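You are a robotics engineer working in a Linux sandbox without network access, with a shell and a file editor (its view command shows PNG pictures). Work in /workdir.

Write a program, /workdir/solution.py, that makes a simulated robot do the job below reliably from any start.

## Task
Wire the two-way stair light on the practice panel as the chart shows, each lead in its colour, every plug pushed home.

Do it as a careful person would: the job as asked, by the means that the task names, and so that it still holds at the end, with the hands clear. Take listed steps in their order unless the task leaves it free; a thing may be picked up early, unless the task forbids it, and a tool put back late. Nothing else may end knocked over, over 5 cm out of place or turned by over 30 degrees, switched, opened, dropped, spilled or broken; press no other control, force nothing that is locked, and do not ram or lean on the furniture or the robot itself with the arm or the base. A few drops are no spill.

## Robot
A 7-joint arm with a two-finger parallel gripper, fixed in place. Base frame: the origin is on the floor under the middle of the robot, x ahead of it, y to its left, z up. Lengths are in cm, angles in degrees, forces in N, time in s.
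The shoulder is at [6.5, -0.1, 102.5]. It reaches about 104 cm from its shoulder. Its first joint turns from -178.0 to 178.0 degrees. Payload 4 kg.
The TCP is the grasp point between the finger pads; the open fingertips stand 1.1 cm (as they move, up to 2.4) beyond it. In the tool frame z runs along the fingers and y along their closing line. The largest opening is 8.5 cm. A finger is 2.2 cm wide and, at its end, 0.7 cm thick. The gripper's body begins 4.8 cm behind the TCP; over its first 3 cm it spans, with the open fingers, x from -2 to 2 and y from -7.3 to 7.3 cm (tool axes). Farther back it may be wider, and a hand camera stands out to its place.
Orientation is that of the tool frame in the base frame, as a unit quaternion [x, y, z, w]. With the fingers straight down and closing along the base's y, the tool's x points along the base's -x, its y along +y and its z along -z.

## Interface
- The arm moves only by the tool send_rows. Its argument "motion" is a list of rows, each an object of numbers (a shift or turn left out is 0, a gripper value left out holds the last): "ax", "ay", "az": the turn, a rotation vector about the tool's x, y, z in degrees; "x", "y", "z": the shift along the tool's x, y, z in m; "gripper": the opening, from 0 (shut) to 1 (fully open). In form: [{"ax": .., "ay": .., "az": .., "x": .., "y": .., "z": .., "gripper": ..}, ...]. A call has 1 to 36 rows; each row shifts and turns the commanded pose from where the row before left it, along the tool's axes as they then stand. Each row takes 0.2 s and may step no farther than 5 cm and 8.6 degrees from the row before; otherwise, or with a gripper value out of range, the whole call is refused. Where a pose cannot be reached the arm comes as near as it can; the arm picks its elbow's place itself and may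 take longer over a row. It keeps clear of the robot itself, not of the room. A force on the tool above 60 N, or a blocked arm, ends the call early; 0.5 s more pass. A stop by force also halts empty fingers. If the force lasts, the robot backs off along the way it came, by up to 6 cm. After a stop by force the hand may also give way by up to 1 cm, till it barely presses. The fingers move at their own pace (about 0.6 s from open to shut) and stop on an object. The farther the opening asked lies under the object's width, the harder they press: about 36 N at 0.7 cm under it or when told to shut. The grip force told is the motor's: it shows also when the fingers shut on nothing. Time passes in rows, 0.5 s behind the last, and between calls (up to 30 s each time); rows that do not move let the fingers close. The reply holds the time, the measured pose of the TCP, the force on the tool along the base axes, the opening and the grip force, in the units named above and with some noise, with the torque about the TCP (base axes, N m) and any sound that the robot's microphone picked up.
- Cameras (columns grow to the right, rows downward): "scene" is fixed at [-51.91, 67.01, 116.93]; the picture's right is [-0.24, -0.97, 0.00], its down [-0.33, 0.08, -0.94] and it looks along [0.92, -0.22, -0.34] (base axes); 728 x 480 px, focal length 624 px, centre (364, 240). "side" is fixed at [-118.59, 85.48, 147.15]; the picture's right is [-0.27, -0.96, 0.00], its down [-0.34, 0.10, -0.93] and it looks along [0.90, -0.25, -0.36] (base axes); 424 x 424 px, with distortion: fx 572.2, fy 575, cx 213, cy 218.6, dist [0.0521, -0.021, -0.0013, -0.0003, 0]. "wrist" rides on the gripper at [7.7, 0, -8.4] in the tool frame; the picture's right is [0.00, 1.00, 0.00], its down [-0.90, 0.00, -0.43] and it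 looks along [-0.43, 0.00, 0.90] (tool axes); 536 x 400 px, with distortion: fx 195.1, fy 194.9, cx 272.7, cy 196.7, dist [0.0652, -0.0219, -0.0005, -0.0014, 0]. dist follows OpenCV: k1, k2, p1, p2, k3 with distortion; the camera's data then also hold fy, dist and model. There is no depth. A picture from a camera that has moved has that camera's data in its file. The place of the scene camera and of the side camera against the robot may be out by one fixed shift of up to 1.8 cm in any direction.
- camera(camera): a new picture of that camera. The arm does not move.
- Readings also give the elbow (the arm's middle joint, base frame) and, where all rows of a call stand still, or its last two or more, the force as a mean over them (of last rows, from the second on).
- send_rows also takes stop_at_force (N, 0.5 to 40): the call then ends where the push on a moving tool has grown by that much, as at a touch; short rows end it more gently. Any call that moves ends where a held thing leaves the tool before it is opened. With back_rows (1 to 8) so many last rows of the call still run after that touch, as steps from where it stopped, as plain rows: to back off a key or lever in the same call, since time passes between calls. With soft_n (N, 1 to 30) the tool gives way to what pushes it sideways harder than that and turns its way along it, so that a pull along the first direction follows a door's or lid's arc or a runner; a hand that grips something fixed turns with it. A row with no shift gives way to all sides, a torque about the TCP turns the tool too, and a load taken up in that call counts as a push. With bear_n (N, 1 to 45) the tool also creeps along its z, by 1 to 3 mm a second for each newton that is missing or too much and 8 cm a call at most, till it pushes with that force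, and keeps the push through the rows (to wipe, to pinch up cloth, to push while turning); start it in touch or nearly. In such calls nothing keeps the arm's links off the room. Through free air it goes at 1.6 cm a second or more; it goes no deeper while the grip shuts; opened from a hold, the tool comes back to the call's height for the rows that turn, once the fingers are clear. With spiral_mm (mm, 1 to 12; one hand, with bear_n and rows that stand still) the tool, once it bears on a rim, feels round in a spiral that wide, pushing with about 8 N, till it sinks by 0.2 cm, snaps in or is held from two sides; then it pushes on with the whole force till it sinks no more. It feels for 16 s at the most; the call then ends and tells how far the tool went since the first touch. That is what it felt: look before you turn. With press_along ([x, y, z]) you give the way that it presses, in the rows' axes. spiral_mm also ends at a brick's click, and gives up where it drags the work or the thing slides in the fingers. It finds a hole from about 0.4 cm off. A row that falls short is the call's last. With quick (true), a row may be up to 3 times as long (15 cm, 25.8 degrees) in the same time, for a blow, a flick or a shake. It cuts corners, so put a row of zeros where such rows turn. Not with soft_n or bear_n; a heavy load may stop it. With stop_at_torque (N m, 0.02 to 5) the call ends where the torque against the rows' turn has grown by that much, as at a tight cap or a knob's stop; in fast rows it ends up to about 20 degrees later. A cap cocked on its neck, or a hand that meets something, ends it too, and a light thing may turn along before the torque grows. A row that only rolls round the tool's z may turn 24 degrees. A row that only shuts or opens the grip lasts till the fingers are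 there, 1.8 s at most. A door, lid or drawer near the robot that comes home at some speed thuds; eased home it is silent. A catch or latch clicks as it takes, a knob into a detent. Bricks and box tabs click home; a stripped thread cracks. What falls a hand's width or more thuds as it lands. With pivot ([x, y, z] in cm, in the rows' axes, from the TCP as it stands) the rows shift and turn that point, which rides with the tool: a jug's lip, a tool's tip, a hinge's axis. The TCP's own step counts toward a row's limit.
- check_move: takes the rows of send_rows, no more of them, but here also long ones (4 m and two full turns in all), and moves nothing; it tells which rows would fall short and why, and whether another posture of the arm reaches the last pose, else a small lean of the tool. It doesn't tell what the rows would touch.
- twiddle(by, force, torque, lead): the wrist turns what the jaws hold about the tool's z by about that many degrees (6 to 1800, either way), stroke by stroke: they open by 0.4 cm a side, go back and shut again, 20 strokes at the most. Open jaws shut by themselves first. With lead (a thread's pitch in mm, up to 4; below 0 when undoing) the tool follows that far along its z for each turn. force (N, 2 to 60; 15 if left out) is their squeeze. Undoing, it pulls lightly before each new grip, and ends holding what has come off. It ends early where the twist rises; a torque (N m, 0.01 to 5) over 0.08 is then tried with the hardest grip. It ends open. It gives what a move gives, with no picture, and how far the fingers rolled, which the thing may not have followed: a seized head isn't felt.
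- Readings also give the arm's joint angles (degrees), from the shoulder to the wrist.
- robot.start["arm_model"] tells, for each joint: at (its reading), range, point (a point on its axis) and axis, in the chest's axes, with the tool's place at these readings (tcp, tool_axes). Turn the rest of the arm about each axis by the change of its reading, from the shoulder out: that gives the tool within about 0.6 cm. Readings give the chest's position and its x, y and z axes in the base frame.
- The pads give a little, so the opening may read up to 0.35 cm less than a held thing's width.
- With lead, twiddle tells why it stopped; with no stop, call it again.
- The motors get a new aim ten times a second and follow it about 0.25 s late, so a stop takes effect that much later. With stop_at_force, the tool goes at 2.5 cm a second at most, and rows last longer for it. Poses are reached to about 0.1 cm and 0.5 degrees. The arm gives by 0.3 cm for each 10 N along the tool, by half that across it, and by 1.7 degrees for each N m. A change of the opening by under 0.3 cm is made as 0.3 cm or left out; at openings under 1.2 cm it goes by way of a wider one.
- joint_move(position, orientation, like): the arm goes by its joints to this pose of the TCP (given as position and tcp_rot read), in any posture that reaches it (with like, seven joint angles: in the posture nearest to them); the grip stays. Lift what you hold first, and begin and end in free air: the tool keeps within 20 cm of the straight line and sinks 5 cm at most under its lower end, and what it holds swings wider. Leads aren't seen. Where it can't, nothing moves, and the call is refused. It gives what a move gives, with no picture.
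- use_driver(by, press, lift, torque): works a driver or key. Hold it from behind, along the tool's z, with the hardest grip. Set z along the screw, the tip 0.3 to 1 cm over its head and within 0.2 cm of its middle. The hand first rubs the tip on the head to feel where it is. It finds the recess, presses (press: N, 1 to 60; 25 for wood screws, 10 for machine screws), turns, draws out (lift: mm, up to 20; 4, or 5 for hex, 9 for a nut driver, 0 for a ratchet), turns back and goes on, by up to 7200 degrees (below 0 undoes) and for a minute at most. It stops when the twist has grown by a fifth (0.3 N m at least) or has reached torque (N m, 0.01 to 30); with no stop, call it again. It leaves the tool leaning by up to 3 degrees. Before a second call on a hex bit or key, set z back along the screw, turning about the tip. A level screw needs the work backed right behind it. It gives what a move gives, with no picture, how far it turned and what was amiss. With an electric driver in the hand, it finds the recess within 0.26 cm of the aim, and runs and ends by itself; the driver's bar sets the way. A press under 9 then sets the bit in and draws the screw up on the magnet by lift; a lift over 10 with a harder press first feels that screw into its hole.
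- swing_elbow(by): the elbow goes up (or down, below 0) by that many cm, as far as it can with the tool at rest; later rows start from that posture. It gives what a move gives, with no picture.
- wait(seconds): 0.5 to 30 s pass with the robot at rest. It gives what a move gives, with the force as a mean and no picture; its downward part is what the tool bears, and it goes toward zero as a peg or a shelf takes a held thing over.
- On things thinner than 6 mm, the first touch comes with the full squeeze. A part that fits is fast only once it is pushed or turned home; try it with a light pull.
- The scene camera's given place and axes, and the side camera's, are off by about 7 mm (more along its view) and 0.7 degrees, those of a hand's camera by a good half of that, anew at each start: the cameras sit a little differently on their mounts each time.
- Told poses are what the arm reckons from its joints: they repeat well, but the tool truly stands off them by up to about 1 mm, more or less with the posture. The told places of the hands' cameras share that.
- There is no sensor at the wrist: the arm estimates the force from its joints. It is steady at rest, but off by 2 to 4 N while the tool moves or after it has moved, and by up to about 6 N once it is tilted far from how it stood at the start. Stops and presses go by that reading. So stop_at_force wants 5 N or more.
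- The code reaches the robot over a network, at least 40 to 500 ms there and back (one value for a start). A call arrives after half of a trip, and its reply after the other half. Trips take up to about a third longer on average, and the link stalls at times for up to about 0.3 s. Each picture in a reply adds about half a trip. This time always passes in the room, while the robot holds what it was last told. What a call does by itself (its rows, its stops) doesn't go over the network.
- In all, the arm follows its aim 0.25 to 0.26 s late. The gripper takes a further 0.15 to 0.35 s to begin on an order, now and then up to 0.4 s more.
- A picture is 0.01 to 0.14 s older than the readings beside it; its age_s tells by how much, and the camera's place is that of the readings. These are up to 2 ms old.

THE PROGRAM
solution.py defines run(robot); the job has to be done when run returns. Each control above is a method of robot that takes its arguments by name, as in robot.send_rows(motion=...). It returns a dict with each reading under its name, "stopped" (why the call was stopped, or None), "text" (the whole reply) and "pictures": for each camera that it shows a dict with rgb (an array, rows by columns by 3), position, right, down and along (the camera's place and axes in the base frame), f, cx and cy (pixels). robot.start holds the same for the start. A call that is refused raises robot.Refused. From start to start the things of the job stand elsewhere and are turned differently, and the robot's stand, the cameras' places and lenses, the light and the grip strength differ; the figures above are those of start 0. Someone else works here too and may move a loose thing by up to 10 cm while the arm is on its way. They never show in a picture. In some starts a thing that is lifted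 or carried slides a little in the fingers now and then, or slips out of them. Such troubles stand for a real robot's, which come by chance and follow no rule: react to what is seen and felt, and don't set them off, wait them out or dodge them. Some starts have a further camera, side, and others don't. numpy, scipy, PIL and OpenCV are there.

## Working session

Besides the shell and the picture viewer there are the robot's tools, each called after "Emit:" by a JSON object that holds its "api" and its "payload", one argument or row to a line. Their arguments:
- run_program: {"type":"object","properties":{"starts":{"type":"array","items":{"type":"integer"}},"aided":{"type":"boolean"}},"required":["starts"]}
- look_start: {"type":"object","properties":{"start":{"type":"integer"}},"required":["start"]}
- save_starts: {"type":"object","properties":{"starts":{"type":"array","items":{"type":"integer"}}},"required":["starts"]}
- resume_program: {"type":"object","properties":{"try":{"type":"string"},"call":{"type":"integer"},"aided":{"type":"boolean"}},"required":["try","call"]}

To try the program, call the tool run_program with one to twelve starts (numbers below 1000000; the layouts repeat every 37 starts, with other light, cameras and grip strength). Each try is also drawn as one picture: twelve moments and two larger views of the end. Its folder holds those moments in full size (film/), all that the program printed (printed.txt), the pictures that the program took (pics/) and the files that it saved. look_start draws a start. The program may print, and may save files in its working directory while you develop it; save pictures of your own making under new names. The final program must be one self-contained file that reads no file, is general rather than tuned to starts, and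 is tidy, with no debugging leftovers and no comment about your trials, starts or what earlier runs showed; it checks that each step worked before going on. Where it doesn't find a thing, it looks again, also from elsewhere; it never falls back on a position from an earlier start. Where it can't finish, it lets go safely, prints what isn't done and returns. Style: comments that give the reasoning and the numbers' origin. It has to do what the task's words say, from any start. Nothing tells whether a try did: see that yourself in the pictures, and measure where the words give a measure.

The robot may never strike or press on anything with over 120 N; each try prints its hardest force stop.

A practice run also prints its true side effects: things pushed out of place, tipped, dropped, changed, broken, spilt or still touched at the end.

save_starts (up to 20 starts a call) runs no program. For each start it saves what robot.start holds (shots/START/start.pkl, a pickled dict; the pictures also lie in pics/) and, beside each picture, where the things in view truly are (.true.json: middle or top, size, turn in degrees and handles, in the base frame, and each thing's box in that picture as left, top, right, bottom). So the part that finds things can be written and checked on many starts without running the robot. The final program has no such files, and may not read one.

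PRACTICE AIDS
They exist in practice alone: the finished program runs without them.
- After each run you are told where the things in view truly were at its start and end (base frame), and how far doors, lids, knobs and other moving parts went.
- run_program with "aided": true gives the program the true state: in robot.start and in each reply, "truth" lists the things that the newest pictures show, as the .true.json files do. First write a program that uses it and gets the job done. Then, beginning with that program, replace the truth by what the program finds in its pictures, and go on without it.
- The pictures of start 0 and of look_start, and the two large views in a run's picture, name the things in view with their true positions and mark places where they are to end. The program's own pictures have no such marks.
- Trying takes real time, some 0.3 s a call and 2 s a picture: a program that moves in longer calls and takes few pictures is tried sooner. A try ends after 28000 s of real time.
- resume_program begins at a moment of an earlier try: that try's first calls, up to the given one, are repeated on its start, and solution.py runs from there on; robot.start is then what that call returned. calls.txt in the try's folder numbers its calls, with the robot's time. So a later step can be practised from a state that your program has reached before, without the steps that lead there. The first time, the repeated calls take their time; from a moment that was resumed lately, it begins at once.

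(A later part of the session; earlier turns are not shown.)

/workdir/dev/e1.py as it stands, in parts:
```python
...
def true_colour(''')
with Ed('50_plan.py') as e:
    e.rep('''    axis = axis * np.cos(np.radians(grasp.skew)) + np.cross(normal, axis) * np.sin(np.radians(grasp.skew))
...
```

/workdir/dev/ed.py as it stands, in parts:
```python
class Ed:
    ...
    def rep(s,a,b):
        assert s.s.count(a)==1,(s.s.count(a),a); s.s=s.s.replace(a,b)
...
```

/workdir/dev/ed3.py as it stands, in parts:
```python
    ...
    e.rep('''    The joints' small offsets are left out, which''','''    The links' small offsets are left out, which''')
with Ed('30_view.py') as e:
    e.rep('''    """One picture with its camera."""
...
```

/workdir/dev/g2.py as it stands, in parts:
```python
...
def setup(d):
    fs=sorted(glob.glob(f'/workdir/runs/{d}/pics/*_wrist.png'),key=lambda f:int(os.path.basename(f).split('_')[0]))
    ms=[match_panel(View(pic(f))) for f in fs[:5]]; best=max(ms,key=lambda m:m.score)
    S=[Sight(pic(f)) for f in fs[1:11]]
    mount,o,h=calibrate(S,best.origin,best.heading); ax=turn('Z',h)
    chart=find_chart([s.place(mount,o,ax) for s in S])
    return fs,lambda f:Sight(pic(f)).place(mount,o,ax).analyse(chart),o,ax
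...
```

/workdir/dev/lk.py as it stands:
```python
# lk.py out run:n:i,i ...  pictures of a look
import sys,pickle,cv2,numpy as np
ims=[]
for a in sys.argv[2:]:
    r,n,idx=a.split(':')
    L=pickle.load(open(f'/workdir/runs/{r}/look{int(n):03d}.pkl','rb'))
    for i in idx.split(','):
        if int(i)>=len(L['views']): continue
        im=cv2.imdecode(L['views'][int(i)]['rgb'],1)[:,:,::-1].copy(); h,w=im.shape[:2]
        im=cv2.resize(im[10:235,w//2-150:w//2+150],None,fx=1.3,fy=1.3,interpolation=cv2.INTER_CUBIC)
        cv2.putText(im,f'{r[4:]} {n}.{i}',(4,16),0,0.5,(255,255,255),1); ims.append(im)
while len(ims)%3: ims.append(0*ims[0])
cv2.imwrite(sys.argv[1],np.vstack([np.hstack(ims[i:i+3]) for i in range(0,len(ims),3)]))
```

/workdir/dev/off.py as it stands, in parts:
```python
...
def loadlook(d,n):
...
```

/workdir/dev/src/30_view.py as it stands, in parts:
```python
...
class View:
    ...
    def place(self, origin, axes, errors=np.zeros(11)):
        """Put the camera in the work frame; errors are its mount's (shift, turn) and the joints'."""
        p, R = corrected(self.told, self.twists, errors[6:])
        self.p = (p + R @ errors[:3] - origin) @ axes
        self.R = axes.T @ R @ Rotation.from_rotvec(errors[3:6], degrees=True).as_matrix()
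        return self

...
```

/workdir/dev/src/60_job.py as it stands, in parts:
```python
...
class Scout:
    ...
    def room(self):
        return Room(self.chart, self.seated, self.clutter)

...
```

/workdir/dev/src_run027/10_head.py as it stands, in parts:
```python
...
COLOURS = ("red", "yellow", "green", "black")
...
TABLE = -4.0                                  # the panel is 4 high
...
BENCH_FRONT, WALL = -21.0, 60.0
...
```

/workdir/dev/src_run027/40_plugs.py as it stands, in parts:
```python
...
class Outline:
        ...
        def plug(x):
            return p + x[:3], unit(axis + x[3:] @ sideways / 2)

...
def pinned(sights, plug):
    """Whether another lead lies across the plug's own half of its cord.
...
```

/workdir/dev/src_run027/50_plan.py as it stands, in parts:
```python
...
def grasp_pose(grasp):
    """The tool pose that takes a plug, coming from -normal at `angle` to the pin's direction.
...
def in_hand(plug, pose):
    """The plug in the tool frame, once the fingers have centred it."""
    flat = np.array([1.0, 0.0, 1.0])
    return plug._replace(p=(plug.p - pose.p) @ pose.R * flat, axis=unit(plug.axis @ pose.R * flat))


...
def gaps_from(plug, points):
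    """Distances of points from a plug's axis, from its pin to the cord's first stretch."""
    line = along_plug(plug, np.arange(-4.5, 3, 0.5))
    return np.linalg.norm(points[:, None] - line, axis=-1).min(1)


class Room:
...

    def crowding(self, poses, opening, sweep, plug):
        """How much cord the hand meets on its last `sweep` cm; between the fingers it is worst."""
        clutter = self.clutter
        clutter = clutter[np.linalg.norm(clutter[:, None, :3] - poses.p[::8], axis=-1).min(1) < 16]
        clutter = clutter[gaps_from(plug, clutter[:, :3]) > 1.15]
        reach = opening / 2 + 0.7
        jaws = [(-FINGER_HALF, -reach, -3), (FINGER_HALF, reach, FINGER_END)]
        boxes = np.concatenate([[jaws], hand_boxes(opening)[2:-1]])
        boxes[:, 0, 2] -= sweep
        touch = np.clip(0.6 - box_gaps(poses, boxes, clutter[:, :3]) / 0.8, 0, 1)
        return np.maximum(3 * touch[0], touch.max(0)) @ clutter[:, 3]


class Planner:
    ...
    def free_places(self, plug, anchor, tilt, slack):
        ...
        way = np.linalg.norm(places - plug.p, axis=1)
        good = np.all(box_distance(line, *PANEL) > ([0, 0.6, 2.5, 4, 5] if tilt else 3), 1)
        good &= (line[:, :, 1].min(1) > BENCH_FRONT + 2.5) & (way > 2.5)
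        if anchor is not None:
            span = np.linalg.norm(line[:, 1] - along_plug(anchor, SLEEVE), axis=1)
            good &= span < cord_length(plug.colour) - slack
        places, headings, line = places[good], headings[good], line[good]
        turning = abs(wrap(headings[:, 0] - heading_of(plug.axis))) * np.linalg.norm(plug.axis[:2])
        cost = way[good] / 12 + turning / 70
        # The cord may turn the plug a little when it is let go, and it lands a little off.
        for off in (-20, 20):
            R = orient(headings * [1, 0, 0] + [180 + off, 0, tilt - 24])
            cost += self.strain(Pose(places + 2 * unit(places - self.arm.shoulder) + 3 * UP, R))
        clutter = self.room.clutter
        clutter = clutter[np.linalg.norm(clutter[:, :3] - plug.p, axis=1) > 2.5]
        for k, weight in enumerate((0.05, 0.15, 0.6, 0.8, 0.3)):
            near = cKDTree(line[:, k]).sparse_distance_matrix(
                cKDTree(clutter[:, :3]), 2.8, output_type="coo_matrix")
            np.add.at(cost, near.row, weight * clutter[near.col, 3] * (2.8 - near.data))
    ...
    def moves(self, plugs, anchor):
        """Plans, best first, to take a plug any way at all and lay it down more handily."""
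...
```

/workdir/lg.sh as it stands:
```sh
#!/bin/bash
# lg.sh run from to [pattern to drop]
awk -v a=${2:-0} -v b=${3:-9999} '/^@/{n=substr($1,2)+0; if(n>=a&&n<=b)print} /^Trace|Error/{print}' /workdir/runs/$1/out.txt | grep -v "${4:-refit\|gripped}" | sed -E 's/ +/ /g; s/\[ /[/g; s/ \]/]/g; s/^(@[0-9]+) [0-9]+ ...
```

```bash
cd /workdir/dev/src; grep -n "^def \|^class \|    def " 40_plugs.py; sed -n '/^def missing/,$p' 40_plugs.py; cd /workdir; W=175 bash lg.sh 027_start71 1079 9999 'refit\|gripped\|lowered\|held\|spiral\|levered\|gaps\|pushed' | head -30; ls runs/027_start71 | tail -50 | tr '\n' ' '
```

```text
5:class Sight(View):
13:    def analyse(self, chart):
90:    def shows(self, points):
94:    def depth_in(self, colour, points):
102:def depths(sights, colour, points):
106:def carve(sights, colour, low, high):
125:def lumps(cells, thickness, views, colour):
135:def ways_along(cord, start, ends):
143:class Outline:
150:    def __init__(self, sights, colour, place):
173:    def beyond(self, p, axis):
190:    def cover(self, p, axis):
194:    def gain(self, p, axis):
199:    def merit(self, p, axis):
209:    def fit(self, p, axis, rounds=14, height=None):
212:        def plug(x):
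215:        def misses(x):
225:    def settle(self, p, axis):
235:    def judge(self, p, axis, others=()):
252:def sunk(p, axis):
263:def sphere(n):
270:def plug_at(sights, colour, place):
296:def along_plug(plug, stations):
300:def missing(sights, plug):
307:def heights_over_home(sights, socket):
327:def true_colour(sights, plug):
329:    def votes(colour):
336:def pinned(sights, plug):
355:def handles(sights, plug, cord):
375:def find_plugs(sights, colour, cells, thickness, fixed=()):
379:    def away_from(plug, points, gap):
def missing(sights, plug):
    """Whether two sights or more, and no fewer than see it, look straight through a plug."""
    depth, known = depths(sights, plug.colour, along_plug(plug, np.linspace(-1.5, 0.3, 7)))
    seen, through = (np.sum(known & test, 1) > 3 for test in (depth > 0.15, depth < 0))
    return through.sum() >= max(2, seen.sum())


def heights_over_home(sights, socket):
    """How far a red or yellow plug stands out of its socket, by each sight that can tell.

    The gauge is the near edge of the body's rear face, which is lit from above: at home that
    step in brightness lies 2.84 over the panel. Views steeper than 52 degrees blur it.
    """
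    colour, heights, found = SOCKETS[socket][2], np.arange(-0.55, 0.8, 0.05), []
    for sight in sights:
        toward = unit(sight.p - PLACE[socket] - 3 * UP)
        near = unit(toward * [1, 1, 0])
        strip = (PLACE[socket] + BODY_R * near + np.multiply.outer(2.84 + heights, UP)[:, None]
                 + np.multiply.outer(np.linspace(-0.2, 0.2, 9), np.cross(near, UP)))
        light = np.convolve(sight.sample(sight.rgb, strip).max(2).mean(1), [1, 2, 1], "valid") + 1
        step = (light[2:] - light[:-2]) / light[1:-1]
        in_view = sight.sample(sight.share[colour] * sight.known[colour], strip[2:-4]).min() > 0.6
        if in_view and toward[2] < np.sin(np.radians(52)) and step.max() > 0.03:
            found.append(heights[2 + step.argmax()])
    return found


def true_colour(sights, plug):
    """Whether a plug shows in its own colour; one of another colour could hide a mere cord."""
    def votes(colour):
        depth, known = depths(sights, colour, along_plug(plug, np.linspace(-1.2, 0.6, 5)))
        return np.sum(known & (depth > 0.3))

    return votes(plug.colour) >= max(map(votes, COLOURS))


def pinned(sights, plug):
    """Whether another lead lies across the plug's own half of its cord.

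    In a picture the upper cord cuts the lower in two; then the plug has the lesser part.
    """
    parts = []
    for sight in sights:
        if sight.depth_in(plug.colour, plug.p[None])[0][0] > 0.1:
            own = sight.share[plug.colour] > 0.4
            other = ~own & np.any([share > 0.4 for share in sight.share.values()], 0)
            bridged = cv2.dilate(np.uint8(own), np.ones((7, 7)))
            column, row = sight.project(plug.p).astype(int)
            pieces = [cv2.connectedComponents(mask, connectivity=4)[1]
                      for mask in (bridged * ~other, bridged)]
            cut, whole = (np.sum(own & (piece == piece[row, column])) for piece in pieces)
            parts.append(cut / (whole + 1))
    return len(parts) > 1 and np.median(parts) < 0.45


def handles(sights, plug, cord):
    """Straight stretches of cord a few cm behind a plug, each in the form of a Plug."""
    spots = cord[abs(np.linalg.norm(cord - plug.p, axis=1) - 6) < 2.5]
    if not len(spots):
        return []
    axes = sphere(200)[100:]
    lines = spots[:, None, None] + axes[:, None] * np.linspace(-1, 1, 5)[:, None]
    depth, known = depths(sights, plug.colour, lines)
    # Only a thin line, seen from its side, tells where a cord is; before a plug any ghost shows.
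    fits = np.where(known, np.interp(depth, [-0.2, 0.1, 0.25, 0.4], [-2, 1, 1, 0]), 0).mean(3)
    end_on = unit(plug.p - np.array([sight.p for sight in sights])) @ axes.T
    fits = np.sum(fits * np.sqrt(1 - end_on ** 2)[:, None], 0)
    found = []
    for i in np.argsort(-fits.max(1)):
        if fits[i].max() > 1.8 and all(np.linalg.norm(spots[i] - h.p) > 1 for h in found):
            found.append(plug._replace(p=spots[i], axis=axes[fits[i].argmax()]))
    ways = ways_along(cord, plug.p, np.reshape([handle.p for handle in found], (-1, 3)))
    return [handle for handle, way in zip(found, ways) if way < 15]


def find_plugs(sights, colour, cells, thickness, fixed=()):
    """All plugs of a colour among carved cells, but for those known to be fixed in sockets."""
    body = np.linspace(REAR, FRONT, 7)

    def away_from(plug, points, gap):
        return np.linalg.norm(points[:, None] - along_plug(plug, body), axis=-1).min(1) > gap

    spots = cells[np.argsort(-thickness)][:np.sum(thickness > 0.3)]
    spots = spots[(solid_distance(spots) > 0.3) & (sphere_distance(spots, FITTINGS) > 0.3)]
    for plug in fixed:
        spots = spots[away_from(plug, spots, 1.1)]
    guesses = []
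    while len(spots) and len(guesses) < 20:
        outline, pose = plug_at(sights, colour, spots[0])
        spots = spots[np.linalg.norm(spots - spots[0], axis=1) > 1.3]
        guesses.append((outline, pose))
        plug = outline.judge(*pose)
        if plug.quality > 0.8:
            spots = spots[away_from(plug, spots, 1.4)]
    plugs = list(fixed)
    for outline, pose in sorted(guesses, key=lambda guess: -guess[0].merit(*guess[1])):
        plug = outline.judge(*pose, plugs)
        if (plug.quality > 0.55 and true_colour(sights, plug)
                and all(away_from(other, plug.p[None], 0.9)[0] for other in plugs)):
            plugs.append(plug)
    return plugs[len(fixed):]


@1082 trouble the plug did not snap home False
@1095 found [lamp E] [13.64 -5.98 0] [g[14.4 -4.5 1.1][-0.03 -0.89 -0.46] q0.81]
@1095 plan c5.1 g[14.8 -4.2 1.6][0 0 -1] q1.00 a48 d1.1 m0 pick[54 0 48] -> lamp E [15.7 -5.3 5.9] [130 0 48] n5
@1107 trouble the fingers did not close on the plug alone False
@1120 found [lamp E] [13.9 -5.39 0] [g[14.8 -4.5 1.1][0.09 -0.9 -0.43] q0.74]
@1120 plan c6.5 g[14.8 -4.5 1.1][0.09 -0.9 -0.43] q0.74 a64 d1.1 m0 pick[96 0 -1] -> lamp E [15.8 -5.4 4.8] [130 0 64] n5
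@1155 inspected 14
calls.txt film.png look035.pkl look048.pkl look076.pkl look1026.pkl look1059.pkl look1095.pkl look1120.pkl look1155.pkl look116.pkl look131.pkl look161.pkl look190.pkl look213.pkl look246.pkl look283.pkl look330.pkl look361.pkl look399.pkl look435.pkl look472.pkl look485.pkl look522.pkl look536.pkl look548.pkl look561.pkl look576.pkl look591.pkl look610.pkl look622.pkl look634.pkl look667.pkl look692.pkl look725.pkl look741.pkl look776.pkl look813.pkl look848.pkl look869.pkl look907.pkl look938.pkl look952.pkl look989.pkl out.txt printed.txt solution.py 
```

```bash
cd /workdir/dev; cat > ed4.py <<'E'
from ed import Ed
with Ed('50_plan.py') as e:
    e.rep('''    def crowding(self, poses, opening, sweep, plug):''','''    def leeway(self, plug):
        """How far toward the bench's edge a plug may go if it drags the leads that it touches."""
        lying = self.clutter[(self.clutter[:, 2] < TABLE + 2)
                             & (self.clutter[:, 4] != COLOURS.index(plug.colour))
                             & (np.linalg.norm(self.clutter[:, :3] - plug.p, axis=1) < 22)]
        touched = lying[gaps_from(plug, lying[:, :3]) < 2, 4]
        return max(lying[np.isin(lying[:, 4], touched), 1].min(initial=99) - BENCH_FRONT - 3, 0)

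    def crowding(self, poses, opening, sweep, plug):''')
    e.rep('''        cost = way[good] / 12 + turning / 70
''','''        cost = way[good] / 12 + turning / 70
        cost += np.maximum(plug.p[1] - places[:, 1] - self.room.leeway(plug), 0)
''')
with Ed('30_view.py') as e:
    e.rep('''        """Put the camera in the work frame; errors are its mount's (shift, turn) and the joints'."""''','''        """Put the camera in the work frame, with its mount's and then the joints' errors."""''')
E
python ed4.py; cat > t10.py <<'E'
from off import *
job,vs,L=loadlook('027_start175',162)
pl=job.planner
for p in job.loose['red']:
    print(p.p, job.room.leeway(p))
plugs=[p for p in job.loose['red'] if p.p[0]>30 and not pinned(vs,p)]
for k,plan in zip(range(5),pl.moves(plugs,None)):
    e=plan.waypoints[-1]; held=in_hand(plan.grasp.plug,grasp_pose(plan.grasp))
    print(round(plan.grasp.cost,1), e.p+e.R@held.p, e.R@held.axis)
job,vs,L=loadlook('027_start71',131)
for p in job.loose['red']:
    print(p.p, job.room.leeway(p))
E
python t10.py; cd /workdir;  W=175 bash lg.sh 027_start71 120 250 'refit\|gripped\|lowered\|held\|spiral\|levered\|gaps\|pushed' | head -30
```

```text
[34.1   3.81 -3.09] 8.0
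[-44.9    1.73  -3.33] 117.0
[-41.32   3.51  -3.33] 117.0
[37.38  4.59 -3.35] 8.0
4.9 [28.   -3.   -3.08] [ 0.87 -0.5  -0.  ]
4.9 [28.   -3.   -3.08] [ 0.87 -0.5  -0.  ]
5.0 [28.   -3.   -3.08] [ 0.87 -0.5  -0.  ]
5.0 [28.   -3.   -3.08] [ 0.87 -0.5  -0.  ]
5.1 [28.   -3.   -3.08] [ 0.97 -0.26 -0.  ]
[-3.76 -9.57 -2.08] 5.399999999999999
[36.73 -0.43 -3.31] 117.0
[-42.86 -14.85  -3.33] 117.0
@131 found [supply L] [-7.4 -4.8 1.2] [r[-3.8 -9.6 -2.1][-0.3 -0.69 -0.66] q0.90]
@131 plan c2.3 r[-3.8 -9.6 -2.1][-0.3 -0.69 -0.66] q0.90 a64 d1.1 m0 pick[83 18 18] -> supply L [-14.8 2.7 4.8] [90 0 64] n5
@161 inspected 2
@161 height fuse IN [0 0.1 0]
@177 height supply L [0.2 -0.05 -0.05 0.05 0.05]
@190 found [switch B C | lamp L] [36.73 -0.43 -3.31] [r[40.5 1.3 -3.3][0.45 -0.89 0] q0.87 | r[36.7 -0.4 -3.3][0.47 -0.88 0] q0.84]
@190 plan c15.0 r[40.5 1.3 -3.3][0.45 -0.89 0] q0.87 a105 d0.5 m0 pick[117 0 15] -> None [38.2 -11.3 -1] [120 0 15] n4
@213 found [switch B C | lamp L] [38.04 -11.01 -3.22] [r[38 -11.1 -3.3][0.19 -0.98 0] q0.84 | r[32.2 -10.7 -3.3][0.06 -1 0] q0.84]
@213 plan c14.0 r[38 -11.1 -3.3][0.19 -0.98 0] q0.84 a72 d0.5 m0 pick[101 0 -18] -> lamp L [15.9 2.4 4.5] [120 0 72] n7
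@246 found [switch B C] [11.84 -7 -1] [r[16 -10.9 -2.6][0.59 -0.64 -0.49] q0.84]
@246 plan c10.0 r[16 -10.9 -2.6][0.59 -0.64 -0.49] q0.84 a64 d0.8 m0 pick[138 10 4] -> switch B C [7.4 2.4 4.8] [90 0 64] n5
```

```bash
cd /workdir/dev; python lk.py /workdir/v/a.png 027_start71:190:0 027_start71:213:0,1 027_start71:246:0 027_start71:283:0 027_start71:938:0; cd ..;  W=175 bash lg.sh 027_start71 250 776 'refit\|gripped\|lowered\|held\|spiral\|levered\|gaps\|pushed\|height\|inspected' | cut -c1-150 | head -50
```

```text
@330 found [switch A C | fuse OUT] [-29.15 -11.08 -3.33] [r[-42.8 -14.8 -3.3][0.51 -0.86 0] q0.89 | r[-39.4 -12.8 -3.3][0.51 -0.86 0] q0.85]
@330 plan c8.6 r[-39.4 -12.8 -3.3][0.51 -0.86 0] q0.85 a72 d0.5 m0 pick[121 0 -18] -> fuse OUT [-6 -1.6 4.5] [130 0 72] n7
@361 found [switch A C] [-5.92 -7 -1] [r[-11.4 -11 -2.4][0.37 -0.75 -0.54] q0.93]
@361 plan c7.7 r[-11.4 -11 -2.4][0.37 -0.75 -0.54] q0.93 a64 d0.8 m0 pick[116 0 7] -> switch A C [0 2.4 4.8] [90 0 64] n5
@435 found [switch A 1 | switch B 1] [3.6 -12.15 -3.33] [y[-11.7 -10 -3.3][0.99 -0.14 0] q0.80 | y[1.2 -15.4 -3.3][-0.82 0.58 0] q0.81 | y[3.5 -12.1 -
@435 plan c7.3 y[3.5 -12.1 -3.3][-0.81 0.58 0] q0.79 a64 d0.5 m0 pick[-36 0 -26] -> switch A 1 [-1.1 -1.9 4.8] [60 0 64] n7
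@472 found [switch B 1] [0 -7 -1] [y[4.5 -8.8 -1.7][-0.36 -0.62 -0.7] q0.92 | y[-11.5 -10.1 -3.3][0.99 -0.13 0] q0.85 | y[-12.1 -14.1 -3.3][0.99 -0.14
@485 found [switch B 1] [0 -9 1.2] [y[4.5 -8.8 -1.7][-0.31 -0.56 -0.77] q0.95 | y[-11.6 -10 -3.3][0.99 -0.13 0] q0.82 | y[-12 -14 -2.9][0.96 -0.09 0.2
@485 plan c10.2 y[4.5 -8.8 -1.7][-0.31 -0.56 -0.77] q0.95 a64 d0.5 m0 pick[80 15 27] -> switch B 1 [6.3 -1.9 4.8] [60 0 64] n5
@509 trouble something is caught under the plug False
@522 found [switch B 1] [4.93 -9.78 0] [y[4.8 -9 -1.9][-0.28 -0.61 -0.75] q0.92 | y[-11.7 -10 -3.3][0.99 -0.13 0] q0.81 | y[-12 -14 -3][0.96 -0.13 0.2
@536 found [switch B 1] [0 -9 1.2] [y[4.8 -8.9 -1.9][-0.27 -0.61 -0.75] q0.95 | y[-11.6 -10 -3.3][0.99 -0.13 0] q0.81 | y[-12 -14 -2.9][0.95 -0.11 0.2
@548 found [switch B 1] [-9 2 1.2] [y[4.4 -9 -1.6][-0.3 -0.58 -0.75] q0.91 | y[-11.5 -10.1 -3.3][0.99 -0.14 0] q0.82 | y[-12.1 -14 -3.3][0.99 -0.14 0]
@561 found [switch B 1] [4.42 -8.99 -1.62] [y[4.7 -9 -1.9][-0.27 -0.61 -0.74] q0.92 | y[-11.7 -10 -3.3][0.99 -0.14 0] q0.81 | y[-12.3 -14 -3.3][0.99 -
@576 found [switch B 1] [9 2 1.2] [y[-11.4 -10 -2.9][0.97 -0.07 0.22] q0.89 | y[-12.4 -14 -3.3][0.99 -0.13 0] q0.80 | y[4.7 -8.9 -1.8][-0.31 -0.57 -0.
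@591 found [switch B 1] [-34 -2 -4] [y[-12.2 -14 -3.3][0.99 -0.12 -0] q0.87 | y[-11.6 -10 -3.3][0.99 -0.12 0] q0.89]
@610 found [switch B 1] [0 -12 -4] [y[4.8 -8.9 -1.8][-0.27 -0.6 -0.75] q0.94 | y[-11.6 -10 -3.3][0.99 -0.12 0] q0.86 | y[-12.2 -14 -3.3][0.99 -0.12 0]
@622 found [switch B 1] [32 -2 -4] [y[4.4 -8.7 -1.8][-0.54 -0.37 -0.76] q0.88]
@634 found [switch B 1] [4.93 -9.78 0] [y[4.8 -9 -1.8][-0.27 -0.6 -0.75] q0.92 | y[-11.7 -10 -3.3][0.99 -0.13 0] q0.81 | y[-12 -14 -3][0.96 -0.12 0.25
@634 plan c7.8 y[4.8 -9 -1.8][-0.27 -0.6 -0.75] q0.92 a72 d0.5 m0 pick[75 8 31] -> switch B 1 [7.8 -2.1 4.5] [100 0 72] n5
@654 trouble the plug did not snap home False
@667 found [switch B 1] [7.77 -2.1 0] [y[-11.7 -10 -3.3][0.99 -0.14 0] q0.81 | y[-12.2 -14 -3.3][0.99 -0.13 0] q0.79 | y[7.4 0.2 1.2][-0.04 0.12 -0.99
@667 plan c3.9 y[7.4 0 1.6][0 0 -1] q1.00 a48 d1.1 m0 pick[30 0 48] -> switch B 1 [7.6 -1.4 5.9] [100 0 48] n5
@678 trouble the plug did not arrive: it fell short False
@692 found [switch B 1] [7.75 -0.92 0] [y[10.3 -2.2 1.2][0.02 -0.96 -0.28] q0.86 | y[-12.2 -14 -3.3][0.99 -0.13 0] q0.80 | y[-11.7 -10 -3.3][0.99 -0.1
@692 plan c5.1 y[10.3 -2.2 1.2][0.02 -0.96 -0.28] q0.86 a64 d0.8 m0 pick[91 0 -10] -> switch B 1 [8.8 -1.2 4.8] [140 0 64] n5
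@741 found [switch A 2 | switch B 2] [-11.66 -10.03 -3.33] [y[-11.5 -10 -3.3][0.99 -0.12 0] q0.82 | y[-12.1 -14 -3.3][0.99 -0.12 0] q0.80]
@741 plan c10.5 y[-12.1 -14 -3.3][0.99 -0.12 0] q0.80 a64 d0.5 m0 pick[173 0 -26] -> switch A 2 [-1.4 -5.8 4.8] [50 0 64] n7
@776 found [switch B 2] [0 -7 -1] [y[3.2 -9.4 -2.1][-0.44 -0.65 -0.63] q0.95]
@776 plan c11.4 y[3.2 -9.4 -2.1][-0.44 -0.65 -0.63] q0.95 a64 d0.5 m0 pick[63 9 13] -> switch B 2 [8.1 -6.2 4.8] [110 0 64] n5
```

View /workdir/v/a.png

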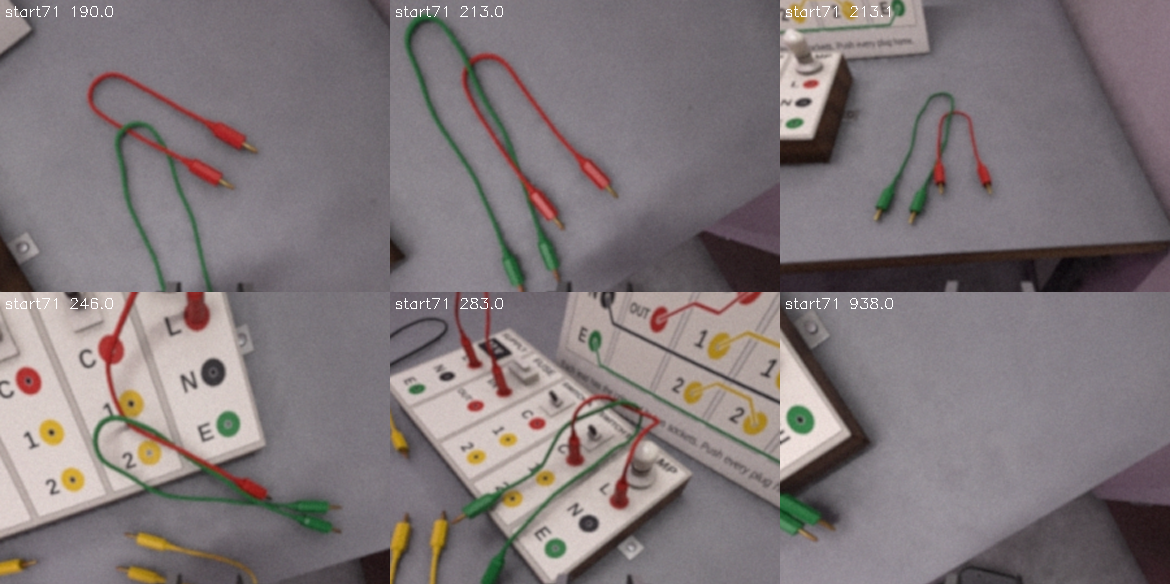

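```bash
cd /workdir; sh build.sh; python -c "import solution"; cat build.sh final.sh; df -h /workdir | tail -1
```

```text
cd /workdir; cat dev/src/*.py dev/rec.py $1 > solution.py; python -m py_compile solution.py
cd /workdir; python - <<'PY'
import glob,re
s=''.join(open(f).read() for f in sorted(glob.glob('dev/src/*.py')))
s=s.replace('def log(*args):\n    pass\n\n\n','')
s=''.join(l for l in s.splitlines(True) if not re.match(r'\s*log\(',l))
assert 'log(' not in s and 'HELD_PLUG' not in s
open('solution.py','w').write(s)
PY
python -m py_compile solution.py; wc -l solution.py
/dev/vda        252G  6.7G   75G   9% /
```

Emit:
{"api": "run_program", "payload": {
  "starts": [64,70,200,201,202,203,204,205,206,207]
}}

```text
start 64: the program ran to its end; ended at 1924 s after 952 calls; force stops 0; side effects: none; picture: runs/028_start64/film.png
truly, at the start (base frame, cm): red patch lead middle [34.1, 51.7, 74.3]; red patch plug middle [25.9, 48.7, 74.6], turned -60.0 degrees; red patch plug middle [27.9, 45.3, 74.6], turned -60.0 degrees; red patch lead middle [29.3, 66.6, 74.3]; red patch plug middle [24.7, 59.0, 74.6], turned -19.0 degrees; red patch plug middle [28.5, 57.8, 74.6], turned -19.0 degrees; red patch lead middle [88.2, 10.5, 75.6]; red patch plug middle [81.9, 4.6, 74.8], turned 42.0 degrees; red patch plug middle [84.8, 2.7, 74.7], turned -115.0 degrees; yellow patch lead middle [31.7, 30.0, 74.3]; yellow patch plug middle [34.2, 22.0, 74.6], turned 32.0 degrees; yellow patch plug middle [37.6, 24.1, 74.6], turned 32.0 degrees; yellow patch lead middle [47.5, 9.0, 74.3]; yellow patch plug middle [44.7, 16.8, 74.6], turned -146.0 degrees; yellow patch plug middle [41.4, 14.6, 74.6], turned -146.0 degrees; black patch lead middle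 [45.0, 48.5, 74.3]
truly, at the end (base frame, cm): red patch lead middle [50.4, 34.9, 86.1]; red patch plug middle [47.7, 39.6, 79.2], turned 4.0 degrees; red patch plug middle [52.9, 34.4, 79.2], turned -27.0 degrees; red patch lead middle [54.6, 32.0, 86.4]; red patch plug middle [58.1, 29.1, 79.2], turned -32.0 degrees; red patch plug middle [49.9, 31.4, 79.2], turned -14.0 degrees; red patch lead middle [68.6, 24.3, 84.9]; red patch plug middle [63.3, 23.9, 79.2], turned -37.0 degrees; red patch plug middle [68.6, 18.7, 79.2], turned 0.0 degrees; yellow patch lead middle [58.5, 24.7, 86.2]; yellow patch plug middle [60.4, 20.9, 79.2], turned -46.0 degrees; yellow patch plug middle [55.2, 26.1, 79.2], turned -15.0 degrees; yellow patch lead middle [57.1, 22.3, 86.0]; yellow patch plug middle [52.2, 23.2, 79.2], turned -104.0 degrees; yellow patch plug middle [57.4, 18.0, 79.2], turned -31.0 degrees; black patch lead middle [53.8, 27.7, 86.5]
lamp E to supply E: something is caught under the plug
All 14 plugs are home.

start 70: the program ran to its end; ended at 1504 s after 818 calls; force stops 0; side effects: none; picture: runs/028_start70/film.png
truly, at the start (base frame, cm): red patch lead middle [24.3, 64.2, 74.3]; red patch plug middle [20.0, 56.5, 74.6], turned -17.0 degrees; red patch plug middle [23.8, 55.4, 74.6], turned -17.0 degrees; red patch lead middle [23.3, 74.7, 74.3]; red patch plug middle [17.9, 67.7, 74.6], turned -25.0 degrees; red patch plug middle [21.5, 66.0, 74.6], turned -25.0 degrees; red patch lead middle [70.6, 11.8, 74.3]; red patch plug middle [65.0, 4.9, 74.6], turned -26.0 degrees; red patch plug middle [68.6, 3.2, 74.6], turned -26.0 degrees; yellow patch lead middle [25.4, 41.5, 74.3]; yellow patch plug middle [28.8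, 35.5, 74.6], turned 22.0 degrees; yellow patch plug middle [32.5, 37.0, 74.6], turned 22.0 degrees; yellow patch lead middle [49.6, 12.5, 74.3]; yellow patch plug middle [49.0, 20.8, 74.6], turned -162.0 degrees; yellow patch plug middle [45.2, 19.5, 74.6], turned -162.0 degrees; black patch lead middle [28.8, 58.0, 74.3]
truly, at the end (base frame, cm): red patch lead middle [48.6, 48.5, 87.1]; red patch plug middle [44.1, 50.2, 79.2], turned -87.0 degrees; red patch plug middle [49.4, 45.0, 79.2], turned -50.0 degrees; red patch lead middle [51.1, 42.5, 86.5]; red patch plug middle [54.6, 39.7, 79.2], turned -35.0 degrees; red patch plug middle [46.4, 42.0, 79.2], turned -15.0 degrees; red patch lead middle [64.6, 33.7, 86.7]; red patch plug middle [59.8, 34.5, 79.2], turned -35.0 degrees; red patch plug middle [65.1, 29.3, 79.2], turned -46.0 degrees; yellow patch lead middle [51.4, 31.4, 86.1]; yellow patch plug middle [53.9, 28.6, 79.2], turned -50.0 degrees; yellow patch plug middle [48.7, 33.8, 79.2], turned -14.0 degrees; yellow patch lead middle [55.2, 35.5, 86.8]; yellow patch plug middle [51.6, 36.8, 79.2], turned -22.0 degrees; yellow patch plug middle [56.9, 31.5, 79.2], turned -35.0 degrees; black patch lead middle [47.9, 35.4, 83.2]
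All 14 plugs are home.

start 200: the program ran to its end; ended at 1583 s after 881 calls; force stops 0; side effects: none; picture: runs/028_start200/film.png
truly, at the start (base frame, cm): red patch lead middle [23.4, 65.4, 74.3]; red patch plug middle [15.7, 61.0, 74.6], turned -47.0 degrees; red patch plug middle [18.4, 58.1, 74.6], turned -47.0 degrees; red patch lead middle [24.0, 79.2, 74.3]; red patch plug middle [15.2, 78.4, 74.6], turned -72.0 degrees; red patch plug middle [16.4, 74.6, 74.6], turned -72.0 degrees; red patch lead middle [78.6, 19.8, 74.3]; red patch plug middle [69.9, 17.9, 74.6], turned -65.0 degrees; red patch plug middle [71.7, 14.3, 74.6], turned -65.0 degrees; yellow patch lead middle [24.8, 38.0, 74.3]; yellow patch plug middle [28.0, 30.3, 74.6], turned 37.0 degrees; yellow patch plug middle [31.2, 32.7, 74.6], turned 37.0 degrees; yellow patch lead middle [51.7, 13.5, 74.3]; yellow patch plug middle [46.6, 20.0, 74.6], turned -128.0 degrees; yellow patch plug middle [44.1, 16.8, 74.6], turned -128.0 degrees; black patch lead middle [21.6, 54.1, 74.3]
truly, at the end (base frame, cm): red patch lead middle [41.9, 49.1, 86.8]; red patch plug middle [37.1, 50.2, 79.2], turned -83.0 degrees; red patch plug middle [42.3, 45.0, 79.2], turned -18.0 degrees; red patch lead middle [43.8, 42.3, 86.6]; red patch plug middle [47.5, 39.7, 79.2], turned -68.0 degrees; red patch plug middle [39.3, 42.0, 79.2], turned 4.0 degrees; red patch lead middle [56.2, 33.4, 87.4]; red patch plug middle [52.8, 34.5, 79.2], turned -38.0 degrees; red patch plug middle [58.0, 29.3, 79.2], turned -16.0 degrees; yellow patch lead middle [46.4, 33.4, 85.7]; yellow patch plug middle [41.6, 33.8, 79.2], turned -93.0 degrees; yellow patch plug middle [46.8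, 28.6, 79.2], turned 31.0 degrees; yellow patch lead middle [47.8, 35.5, 86.8]; yellow patch plug middle [44.6, 36.8, 79.2], turned 4.0 degrees; yellow patch plug middle [49.8, 31.5, 79.2], turned -13.0 degrees; black patch lead middle [41.2, 37.5, 83.3]
All 14 plugs are home.

start 201: the program ran to its end; ended at 1759 s after 836 calls; force stops 0; side effects: none; picture: runs/028_start201/film.png
truly, at the start (base frame, cm): red patch lead middle [27.8, 56.0, 74.4]; red patch plug middle [21.1, 50.2, 74.7], turned -38.0 degrees; red patch plug middle [24.3, 48.0, 74.6], turned -37.0 degrees; red patch lead middle [19.6, 54.1, 74.3]; red patch plug middle [10.8, 54.9, 74.6], turned -82.0 degrees; red patch plug middle [11.4, 50.9, 74.6], turned -80.0 degrees; red patch lead middle [74.0, 6.6, 74.6]; red patch plug middle [68.8, -0.6, 74.7], turned -26.0 degrees; red patch plug middle [71.7, -1.8, 74.7], turned -28.0 degrees; yellow patch lead middle [32.2, 28.0, 74.3]; yellow patch plug middle [36.5, 20.8, 74.6], turned 45.0 degrees; yellow patch plug middle [39.3, 23.6, 74.6], turned 45.0 degrees; yellow patch lead middle [59.7, 8.4, 74.3]; yellow patch plug middle [53.0, 13.3, 74.6], turned -112.0 degrees; yellow patch plug middle [51.5, 9.6, 74.6], turned -112.0 degrees; black patch lead middle [34.3, 47.9, 74.3]
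truly, at the end (base frame, cm): red patch lead middle [47.3, 42.0, 87.3]; red patch plug middle [44.1, 43.1, 79.2], turned 26.0 degrees; red patch plug middle [49.4, 37.9, 79.2], turned -14.0 degrees; red patch lead middle [51.5, 34.7, 87.4]; red patch plug middle [46.4, 34.9, 79.2], turned -85.0 degrees; red patch plug middle [54.6, 32.7, 79.2], turned -41.0 degrees; red patch lead middle [64.9, 26.9, 86.1]; red patch plug middle [59.8, 27.4, 79.2], turned -35.0 degrees; red patch plug middle [65.1, 22.2, 79.2], turned -41.0 degrees; yellow patch lead middle [52.6, 25.9, 85.7]; yellow patch plug middle [53.9, 21.5, 79.2], turned -64.0 degrees; yellow patch plug middle [48.7, 26.7, 79.2], turned -5.0 degrees; yellow patch lead middle [55.6, 28.8, 86.5]; yellow patch plug middle [51.6, 29.7, 79.2], turned -25.0 degrees; yellow patch plug middle [56.9, 24.5, 79.2], turned -35.0 degrees; black patch lead middle [48.6, 30.5, 83.2]
All 14 plugs are home.

start 202: the program ran to its end; ended at 1945 s after 948 calls; force stops 0; side effects: none; picture: runs/028_start202/film.png
truly, at the start (base frame, cm): red patch lead middle [38.9, 57.9, 74.3]; red patch plug middle [31.0, 53.9, 74.6], turned -50.0 degrees; red patch plug middle [33.6, 50.8, 74.6], turned -50.0 degrees; red patch lead middle [23.8, 64.2, 74.3]; red patch plug middle [15.1, 62.7, 74.6], turned -67.0 degrees; red patch plug middle [16.6, 59.0, 74.6], turned -67.0 degrees; red patch lead middle [84.4, 12.9, 74.3]; red patch plug middle [76.6, 8.8, 74.6], turned -49.0 degrees; red patch plug middle [79.2, 5.8, 74.6], turned -49.0 degrees; yellow patch lead middle [32.0, 42.6, 74.3]; yellow patch plug middle [32.8, 34.7, 74.6], turned 12.0 degrees; yellow patch plug middle [36.7,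 35.5, 74.6], turned 12.0 degrees; yellow patch lead middle [50.1, 16.4, 74.3]; yellow patch plug middle [44.8, 22.9, 74.6], turned -127.0 degrees; yellow patch plug middle [42.4, 19.7, 74.6], turned -127.0 degrees; black patch lead middle [34.2, 54.0, 74.8]
truly, at the end (base frame, cm): red patch lead middle [51.2, 43.9, 86.0]; red patch plug middle [46.4, 42.0, 79.2], turned -14.0 degrees; red patch plug middle [54.6, 39.7, 79.2], turned -88.0 degrees; red patch lead middle [49.1, 50.0, 85.9]; red patch plug middle [44.1, 50.2, 79.2], turned -59.0 degrees; red patch plug middle [49.4, 45.0, 79.2], turned -63.0 degrees; red patch lead middle [64.4, 33.1, 87.0]; red patch plug middle [59.8, 34.5, 79.2], turned -45.0 degrees; red patch plug middle [65.1, 29.3, 79.2], turned -82.0 degrees; yellow patch lead middle [51.9, 32.9, 86.8]; yellow patch plug middle [48.7, 33.8, 79.2], turned -23.0 degrees; yellow patch plug middle [53.9, 28.6, 79.2], turned -26.0 degrees; yellow patch lead middle [54.9, 34.6, 86.5]; yellow patch plug middle [56.8, 31.5, 79.2], turned -85.0 degrees; yellow patch plug middle [51.6, 36.8, 79.2], turned -56.0 degrees; black patch lead middle [48.2, 37.6, 83.4]
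All 14 plugs are home.

start 203: the program ran to its end; ended at 2280 s after 1146 calls; force stops 0; side effects: none; picture: runs/028_start203/film.png
truly, at the start (base frame, cm): red patch lead middle [30.5, 79.0, 74.3]; red patch plug middle [27.4, 70.8, 74.6], turned -8.0 degrees; red patch plug middle [31.4, 70.2, 74.6], turned -8.0 degrees; red patch lead middle [24.4, 82.1, 74.3]; red patch plug middle [18.3, 75.7, 74.6], turned -31.0 degrees; red patch plug middle [21.7, 73.7, 74.6], turned -31.0 degrees; red patch lead middle [79.4, 14.6, 74.3]; red patch plug middle [70.6, 15.1, 74.6], turned -80.0 degrees; red patch plug middle [71.2, 11.1, 74.6], turned -80.0 degrees; yellow patch lead middle [30.9, 39.8, 74.3]; yellow patch plug middle [35.7, 33.0, 74.6], turned 49.0 degrees; yellow patch plug middle [38.3, 36.0, 74.6], turned 49.0 degrees; yellow patch lead middle [53.9, 23.8, 74.3]; yellow patch plug middle [47.8, 29.4, 74.6], turned -119.0 degrees; yellow patch plug middle [45.8, 25.9, 74.6], turned -119.0 degrees; black patch lead middle [36.0, 63.7, 74.3]
truly, at the end (base frame, cm): red patch lead middle [48.9, 55.9, 86.9]; red patch plug middle [44.1, 57.3, 79.2], turned -85.0 degrees; red patch plug middle [49.4, 52.0, 79.2], turned -57.0 degrees; red patch lead middle [51.5, 51.1, 84.1]; red patch plug middle [54.6, 46.8, 79.2], turned 8.0 degrees; red patch plug middle [46.4, 49.1, 79.2], turned -80.0 degrees; red patch lead middle [63.4, 40.4, 86.6]; red patch plug middle [65.1, 36.3, 79.2], turned -55.0 degrees; red patch plug middle [59.8, 41.6, 79.2], turned -17.0 degrees; yellow patch lead middle [55.0, 42.2, 86.4]; yellow patch plug middle [56.9, 38.6, 79.2], turned -2.0 degrees; yellow patch plug middle [51.6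, 43.8, 79.2], turned -14.0 degrees; yellow patch lead middle [52.5, 39.4, 86.1]; yellow patch plug middle [53.9, 35.6, 79.2], turned -84.0 degrees; yellow patch plug middle [48.7, 40.9, 79.2], turned -62.0 degrees; black patch lead middle [48.1, 44.0, 82.7]
switch B C to lamp L: the pin does not find the hole
switch A C to fuse OUT: something lay under the fingers
switch A C to fuse OUT: something lay under the fingers
switch A C to fuse OUT: something lay under the fingers
switch A C to fuse OUT: something lay under the fingers
All 14 plugs are home.

start 204: the program ran to its end; ended at 1590 s after 855 calls; force stops 0; side effects: none; picture: runs/028_start204/film.png
truly, at the start (base frame, cm): red patch lead middle [37.0, 69.3, 74.3]; red patch plug middle [29.7, 64.5, 74.6], turned -44.0 degrees; red patch plug middle [32.5, 61.7, 74.6], turned -44.0 degrees; red patch lead middle [27.2, 62.7, 74.3]; red patch plug middle [23.1, 56.6, 74.6], turned -42.0 degrees; red patch plug middle [26.1, 53.9, 74.6], turned -42.0 degrees; red patch lead middle [87.7, 15.2, 74.3]; red patch plug middle [79.5, 12.2, 74.6], turned -57.0 degrees; red patch plug middle [81.6, 8.8, 74.6], turned -57.0 degrees; yellow patch lead middle [32.9, 37.1, 74.3]; yellow patch plug middle [37.5, 30.2, 74.6], turned 48.0 degrees; yellow patch plug middle [40.2, 33.1, 74.6], turned 48.0 degrees; yellow patch lead middle [56.4, 11.3, 74.3]; yellow patch plug middle [50.9, 17.4, 74.6], turned -126.0 degrees; yellow patch plug middle [48.6, 14.2, 74.6], turned -126.0 degrees; black patch lead middle [38.4, 54.2, 74.3]
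truly, at the end (base frame, cm): red patch lead middle [54.6, 39.0, 86.5]; red patch plug middle [58.1, 36.2, 79.2], turned -65.0 degrees; red patch plug middle [49.9, 38.5, 79.2], turned -14.0 degrees; red patch lead middle [52.4, 47.3, 85.2]; red patch plug middle [47.7, 46.7, 79.2], turned -85.0 degrees; red patch plug middle [52.9, 41.5, 79.2], turned -99.0 degrees; red patch lead middle [68.5, 30.4, 86.2]; red patch plug middle [63.4, 31.0, 79.2], turned -37.0 degrees; red patch plug middle [68.6, 25.8, 79.2], turned -46.0 degrees; yellow patch lead middle [56.6, 29.6, 85.2]; yellow patch plug middle [57.4, 25.0, 79.2], turned -34.0 degrees; yellow patch plug middle [52.2, 30.3, 79.2], turned -23.0 degrees; yellow patch lead middle [58.5, 32.0, 86.8]; yellow patch plug middle [55.2, 33.2, 79.2], turned -38.0 degrees; yellow patch plug middle [60.4, 28.0, 79.2], turned -45.0 degrees; black patch lead middle [52.7, 34.3, 83.4]
All 14 plugs are home.

start 205: the program ran to its end; ended at 1688 s after 862 calls; force stops 0; side effects: none; picture: runs/028_start205/film.png
truly, at the start (base frame, cm): red patch lead middle [41.9, 58.1, 74.3]; red patch plug middle [33.5, 55.5, 74.6], turned -60.0 degrees; red patch plug middle [35.5, 52.0, 74.6], turned -60.0 degrees; red patch lead middle [27.6, 59.2, 74.3]; red patch plug middle [21.0, 53.3, 74.6], turned -35.0 degrees; red patch plug middle [24.3, 51.0, 74.6], turned -35.0 degrees; red patch lead middle [90.7, 16.7, 74.3]; red patch plug middle [85.1, 9.8, 74.6], turned -26.0 degrees; red patch plug middle [88.7, 8.1, 74.6], turned -26.0 degrees; yellow patch lead middle [42.0, 36.6, 74.3]; yellow patch plug middle [45.0, 28.8, 74.6], turned 36.0 degrees; yellow patch plug middle [48.2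, 31.2, 74.6], turned 36.0 degrees; yellow patch lead middle [66.4, 9.0, 74.3]; yellow patch plug middle [63.6, 16.8, 74.6], turned -146.0 degrees; yellow patch plug middle [60.3, 14.6, 74.6], turned -146.0 degrees; black patch lead middle [46.2, 53.0, 74.3]
truly, at the end (base frame, cm): red patch lead middle [61.9, 39.4, 86.1]; red patch plug middle [65.2, 36.2, 79.2], turned -24.0 degrees; red patch plug middle [57.0, 38.5, 79.2], turned -44.0 degrees; red patch lead middle [58.4, 45.7, 87.2]; red patch plug middle [54.7, 46.7, 79.2], turned -10.0 degrees; red patch plug middle [60.0, 41.4, 79.2], turned -45.0 degrees; red patch lead middle [75.3, 30.1, 86.6]; red patch plug middle [70.4, 31.0, 79.2], turned -49.0 degrees; red patch plug middle [75.7, 25.7, 79.2], turned -2.0 degrees; yellow patch lead middle [64.1, 29.9, 85.8]; yellow patch plug middle [59.3, 30.3, 79.2], turned -35.0 degrees; yellow patch plug middle [64.5, 25.0, 79.2], turned -43.0 degrees; yellow patch lead middle [66.4, 32.3, 86.4]; yellow patch plug middle [62.2, 33.2, 79.2], turned -45.0 degrees; yellow patch plug middle [67.5, 28.0, 79.2], turned -54.0 degrees; black patch lead middle [58.7, 33.6, 82.9]
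switch B C to lamp L: something is caught under the plug
All 14 plugs are home.

start 206: the program ran to its end; ended at 1751 s after 942 calls; force stops 0; side effects: none; picture: runs/028_start206/film.png
truly, at the start (base frame, cm): red patch lead middle [40.4, 68.9, 74.3]; red patch plug middle [31.6, 68.9, 74.6], turned -78.0 degrees; red patch plug middle [32.4, 65.0, 74.6], turned -78.0 degrees; red patch lead middle [33.7, 79.7, 74.3]; red patch plug middle [25.4, 76.6, 74.6], turned -57.0 degrees; red patch plug middle [27.6, 73.3, 74.6], turned -57.0 degrees; red patch lead middle [75.0, 18.0, 74.3]; red patch plug middle [70.7, 10.2, 74.6], turned -16.0 degrees; red patch plug middle [74.6, 9.2, 74.6], turned -16.0 degrees; yellow patch lead middle [26.7, 46.3, 74.3]; yellow patch plug middle [33.0, 41.0, 74.6], turned 64.0 degrees; yellow patch plug middle [34.8, 44.6, 74.6], turned 64.0 degrees; yellow patch lead middle [49.4, 23.4, 74.3]; yellow patch plug middle [44.5, 30.2, 74.6], turned -130.0 degrees; yellow patch plug middle [41.9, 27.1, 74.6], turned -130.0 degrees; black patch lead middle [31.5, 65.0, 74.5]
truly, at the end (base frame, cm): red patch lead middle [52.4, 47.3, 83.8]; red patch plug middle [58.1, 43.3, 79.2], turned 47.0 degrees; red patch plug middle [49.9, 45.5, 79.2], turned 134.0 degrees; red patch lead middle [51.6, 53.1, 86.9]; red patch plug middle [47.7, 53.7, 79.2], turned -13.0 degrees; red patch plug middle [52.9, 48.5, 79.2], turned -45.0 degrees; red patch lead middle [65.4, 36.6, 81.7]; red patch plug middle [68.6, 32.8, 79.2], turned -88.0 degrees; red patch plug middle [63.4, 38.0, 79.3], turned 1.0 degrees; yellow patch lead middle [56.2, 36.5, 85.7]; yellow patch plug middle [57.4, 32.1, 79.2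], turned -43.0 degrees; yellow patch plug middle [52.2, 37.3, 79.2], turned -15.0 degrees; yellow patch lead middle [59.1, 38.5, 86.8]; yellow patch plug middle [55.2, 40.3, 79.2], turned -75.0 degrees; yellow patch plug middle [60.4, 35.1, 79.2], turned -94.0 degrees; black patch lead middle [52.3, 41.2, 83.5]
switch B C to lamp L: something is caught under the plug
switch A C to fuse OUT: the plug did not snap home
All 14 plugs are home.

start 207: the program ran to its end; ended at 1908 s after 884 calls; force stops 0; side effects: none; picture: runs/028_start207/film.png
truly, at the start (base frame, cm): red patch lead middle [20.1, 60.3, 74.3]; red patch plug middle [12.3, 56.2, 74.6], turned -50.0 degrees; red patch plug middle [14.9, 53.1, 74.6], turned -50.0 degrees; red patch lead middle [16.1, 75.4, 74.3]; red patch plug middle [8.5, 70.9, 74.6], turned -47.0 degrees; red patch plug middle [11.2, 68.0, 74.6], turned -47.0 degrees; red patch lead middle [83.1, 21.6, 74.3]; red patch plug middle [75.4, 17.5, 74.6], turned -48.0 degrees; red patch plug middle [77.4, 14.8, 74.6], turned -53.0 degrees; yellow patch lead middle [24.4, 46.4, 74.3]; yellow patch plug middle [27.7, 40.5, 74.6], turned 37.0 degrees; yellow patch plug middle [30.9, 42.9, 74.6], turned 37.0 degrees; yellow patch lead middle [43.3, 27.4, 74.3]; yellow patch plug middle [37.2, 33.0, 74.6], turned -118.0 degrees; yellow patch plug middle [35.3, 29.5, 74.6], turned -118.0 degrees; black patch lead middle [27.1, 60.5, 74.3]
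truly, at the end (base frame, cm): red patch lead middle [44.5, 52.0, 86.8]; red patch plug middle [45.8, 48.5, 79.2], turned -55.0 degrees; red patch plug middle [40.6, 53.7, 79.2], turned -74.0 degrees; red patch lead middle [45.6, 46.8, 84.2]; red patch plug middle [42.9, 45.5, 79.2], turned -21.0 degrees; red patch plug middle [51.1, 43.3, 79.2], turned -34.0 degrees; red patch lead middle [56.4, 35.0, 86.1]; red patch plug middle [56.3, 38.0, 79.2], turned -15.0 degrees; red patch plug middle [61.5, 32.8, 79.2], turned -89.0 degrees; yellow patch lead middle [49.5, 39.4, 83.8]; yellow patch plug middle [53.3, 35.1, 79.2], turned -35.0 degrees; yellow patch plug middle [48.1, 40.3, 79.2], turned -45.0 degrees; yellow patch lead middle [50.2, 36.8, 85.6]; yellow patch plug middle [45.1, 37.3, 79.2], turned -82.0 degrees; yellow patch plug middle [50.4, 32.1, 79.2], turned -23.0 degrees; black patch lead middle [45.5, 41.2, 83.4]
All 14 plugs are home.
```

```bash
cd /workdir; ls runs/028_start200 | grep -v look; ls runs/028_start200/film | tail -4; cat runs/028_start200/printed.txt; ls dev/end*.py 2>/dev/null; cat mont.py | head -20
```

```text
calls.txt
film
film.png
out.txt
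pics
printed.txt
rec.pkl
solution.py
08_973s.png
09_1146s.png
10_1417s.png
11_1583s.png
All 14 plugs are home.
import pickle,cv2,numpy as np,sys
def load(i): return pickle.load(open(f'shots/{i}/start.pkl','rb'))
for g in range(0,27,9):
    ims=[load(i)['pictures']['scene']['rgb'] for i in range(g,g+9)]
    print([im.shape for im in ims])
    ims=[cv2.resize(im,(728,480)) for im in ims]
    M=np.vstack([np.hstack(ims[r*3:r*3+3]) for r in range(3)])
    cv2.imwrite(f'v/scene{g}.png',M[...,::-1])
for i in range(27):
    d=load(i); print(i,d['position'],d['tcp_rot'],d['joint angles'],d['chest position'],d['pictures']['wrist']['f'],d['pictures']['wrist']['rgb'].shape, d['pictures']['scene']['position'],d['pictures']['scene']['f'])
```

```bash
cd /workdir/dev; cat > ends.py <<'E'
# ends.py out RUN  : the last wrist pictures (final inspection) of each try, one each
import sys,glob,cv2,numpy as np
ims=[]
for d in sorted(glob.glob(f'/workdir/runs/{sys.argv[2]}_start*')):
    f=sorted(glob.glob(d+'/pics/*_wrist.png'),key=lambda s:int(s.split('/')[-1].split('_')[0]))
    k=int(sys.argv[3]) if len(sys.argv)>3 else -5
    im=cv2.imread(f[k]); h,w=im.shape[:2]
    im=cv2.resize(im[15:215,w//2-140:w//2+140],None,fx=1.4,fy=1.4,interpolation=cv2.INTER_CUBIC)
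    cv2.putText(im,d.split('/')[-1],(4,16),0,0.5,(255,255,255),1); ims.append(im)
while len(ims)%4: ims.append(0*ims[0])
cv2.imwrite(sys.argv[1],np.vstack([np.hstack(ims[i:i+4]) for i in range(0,len(ims),4)]))
E
python ends.py /workdir/v/a.png 028
```

```text
(no output)
```

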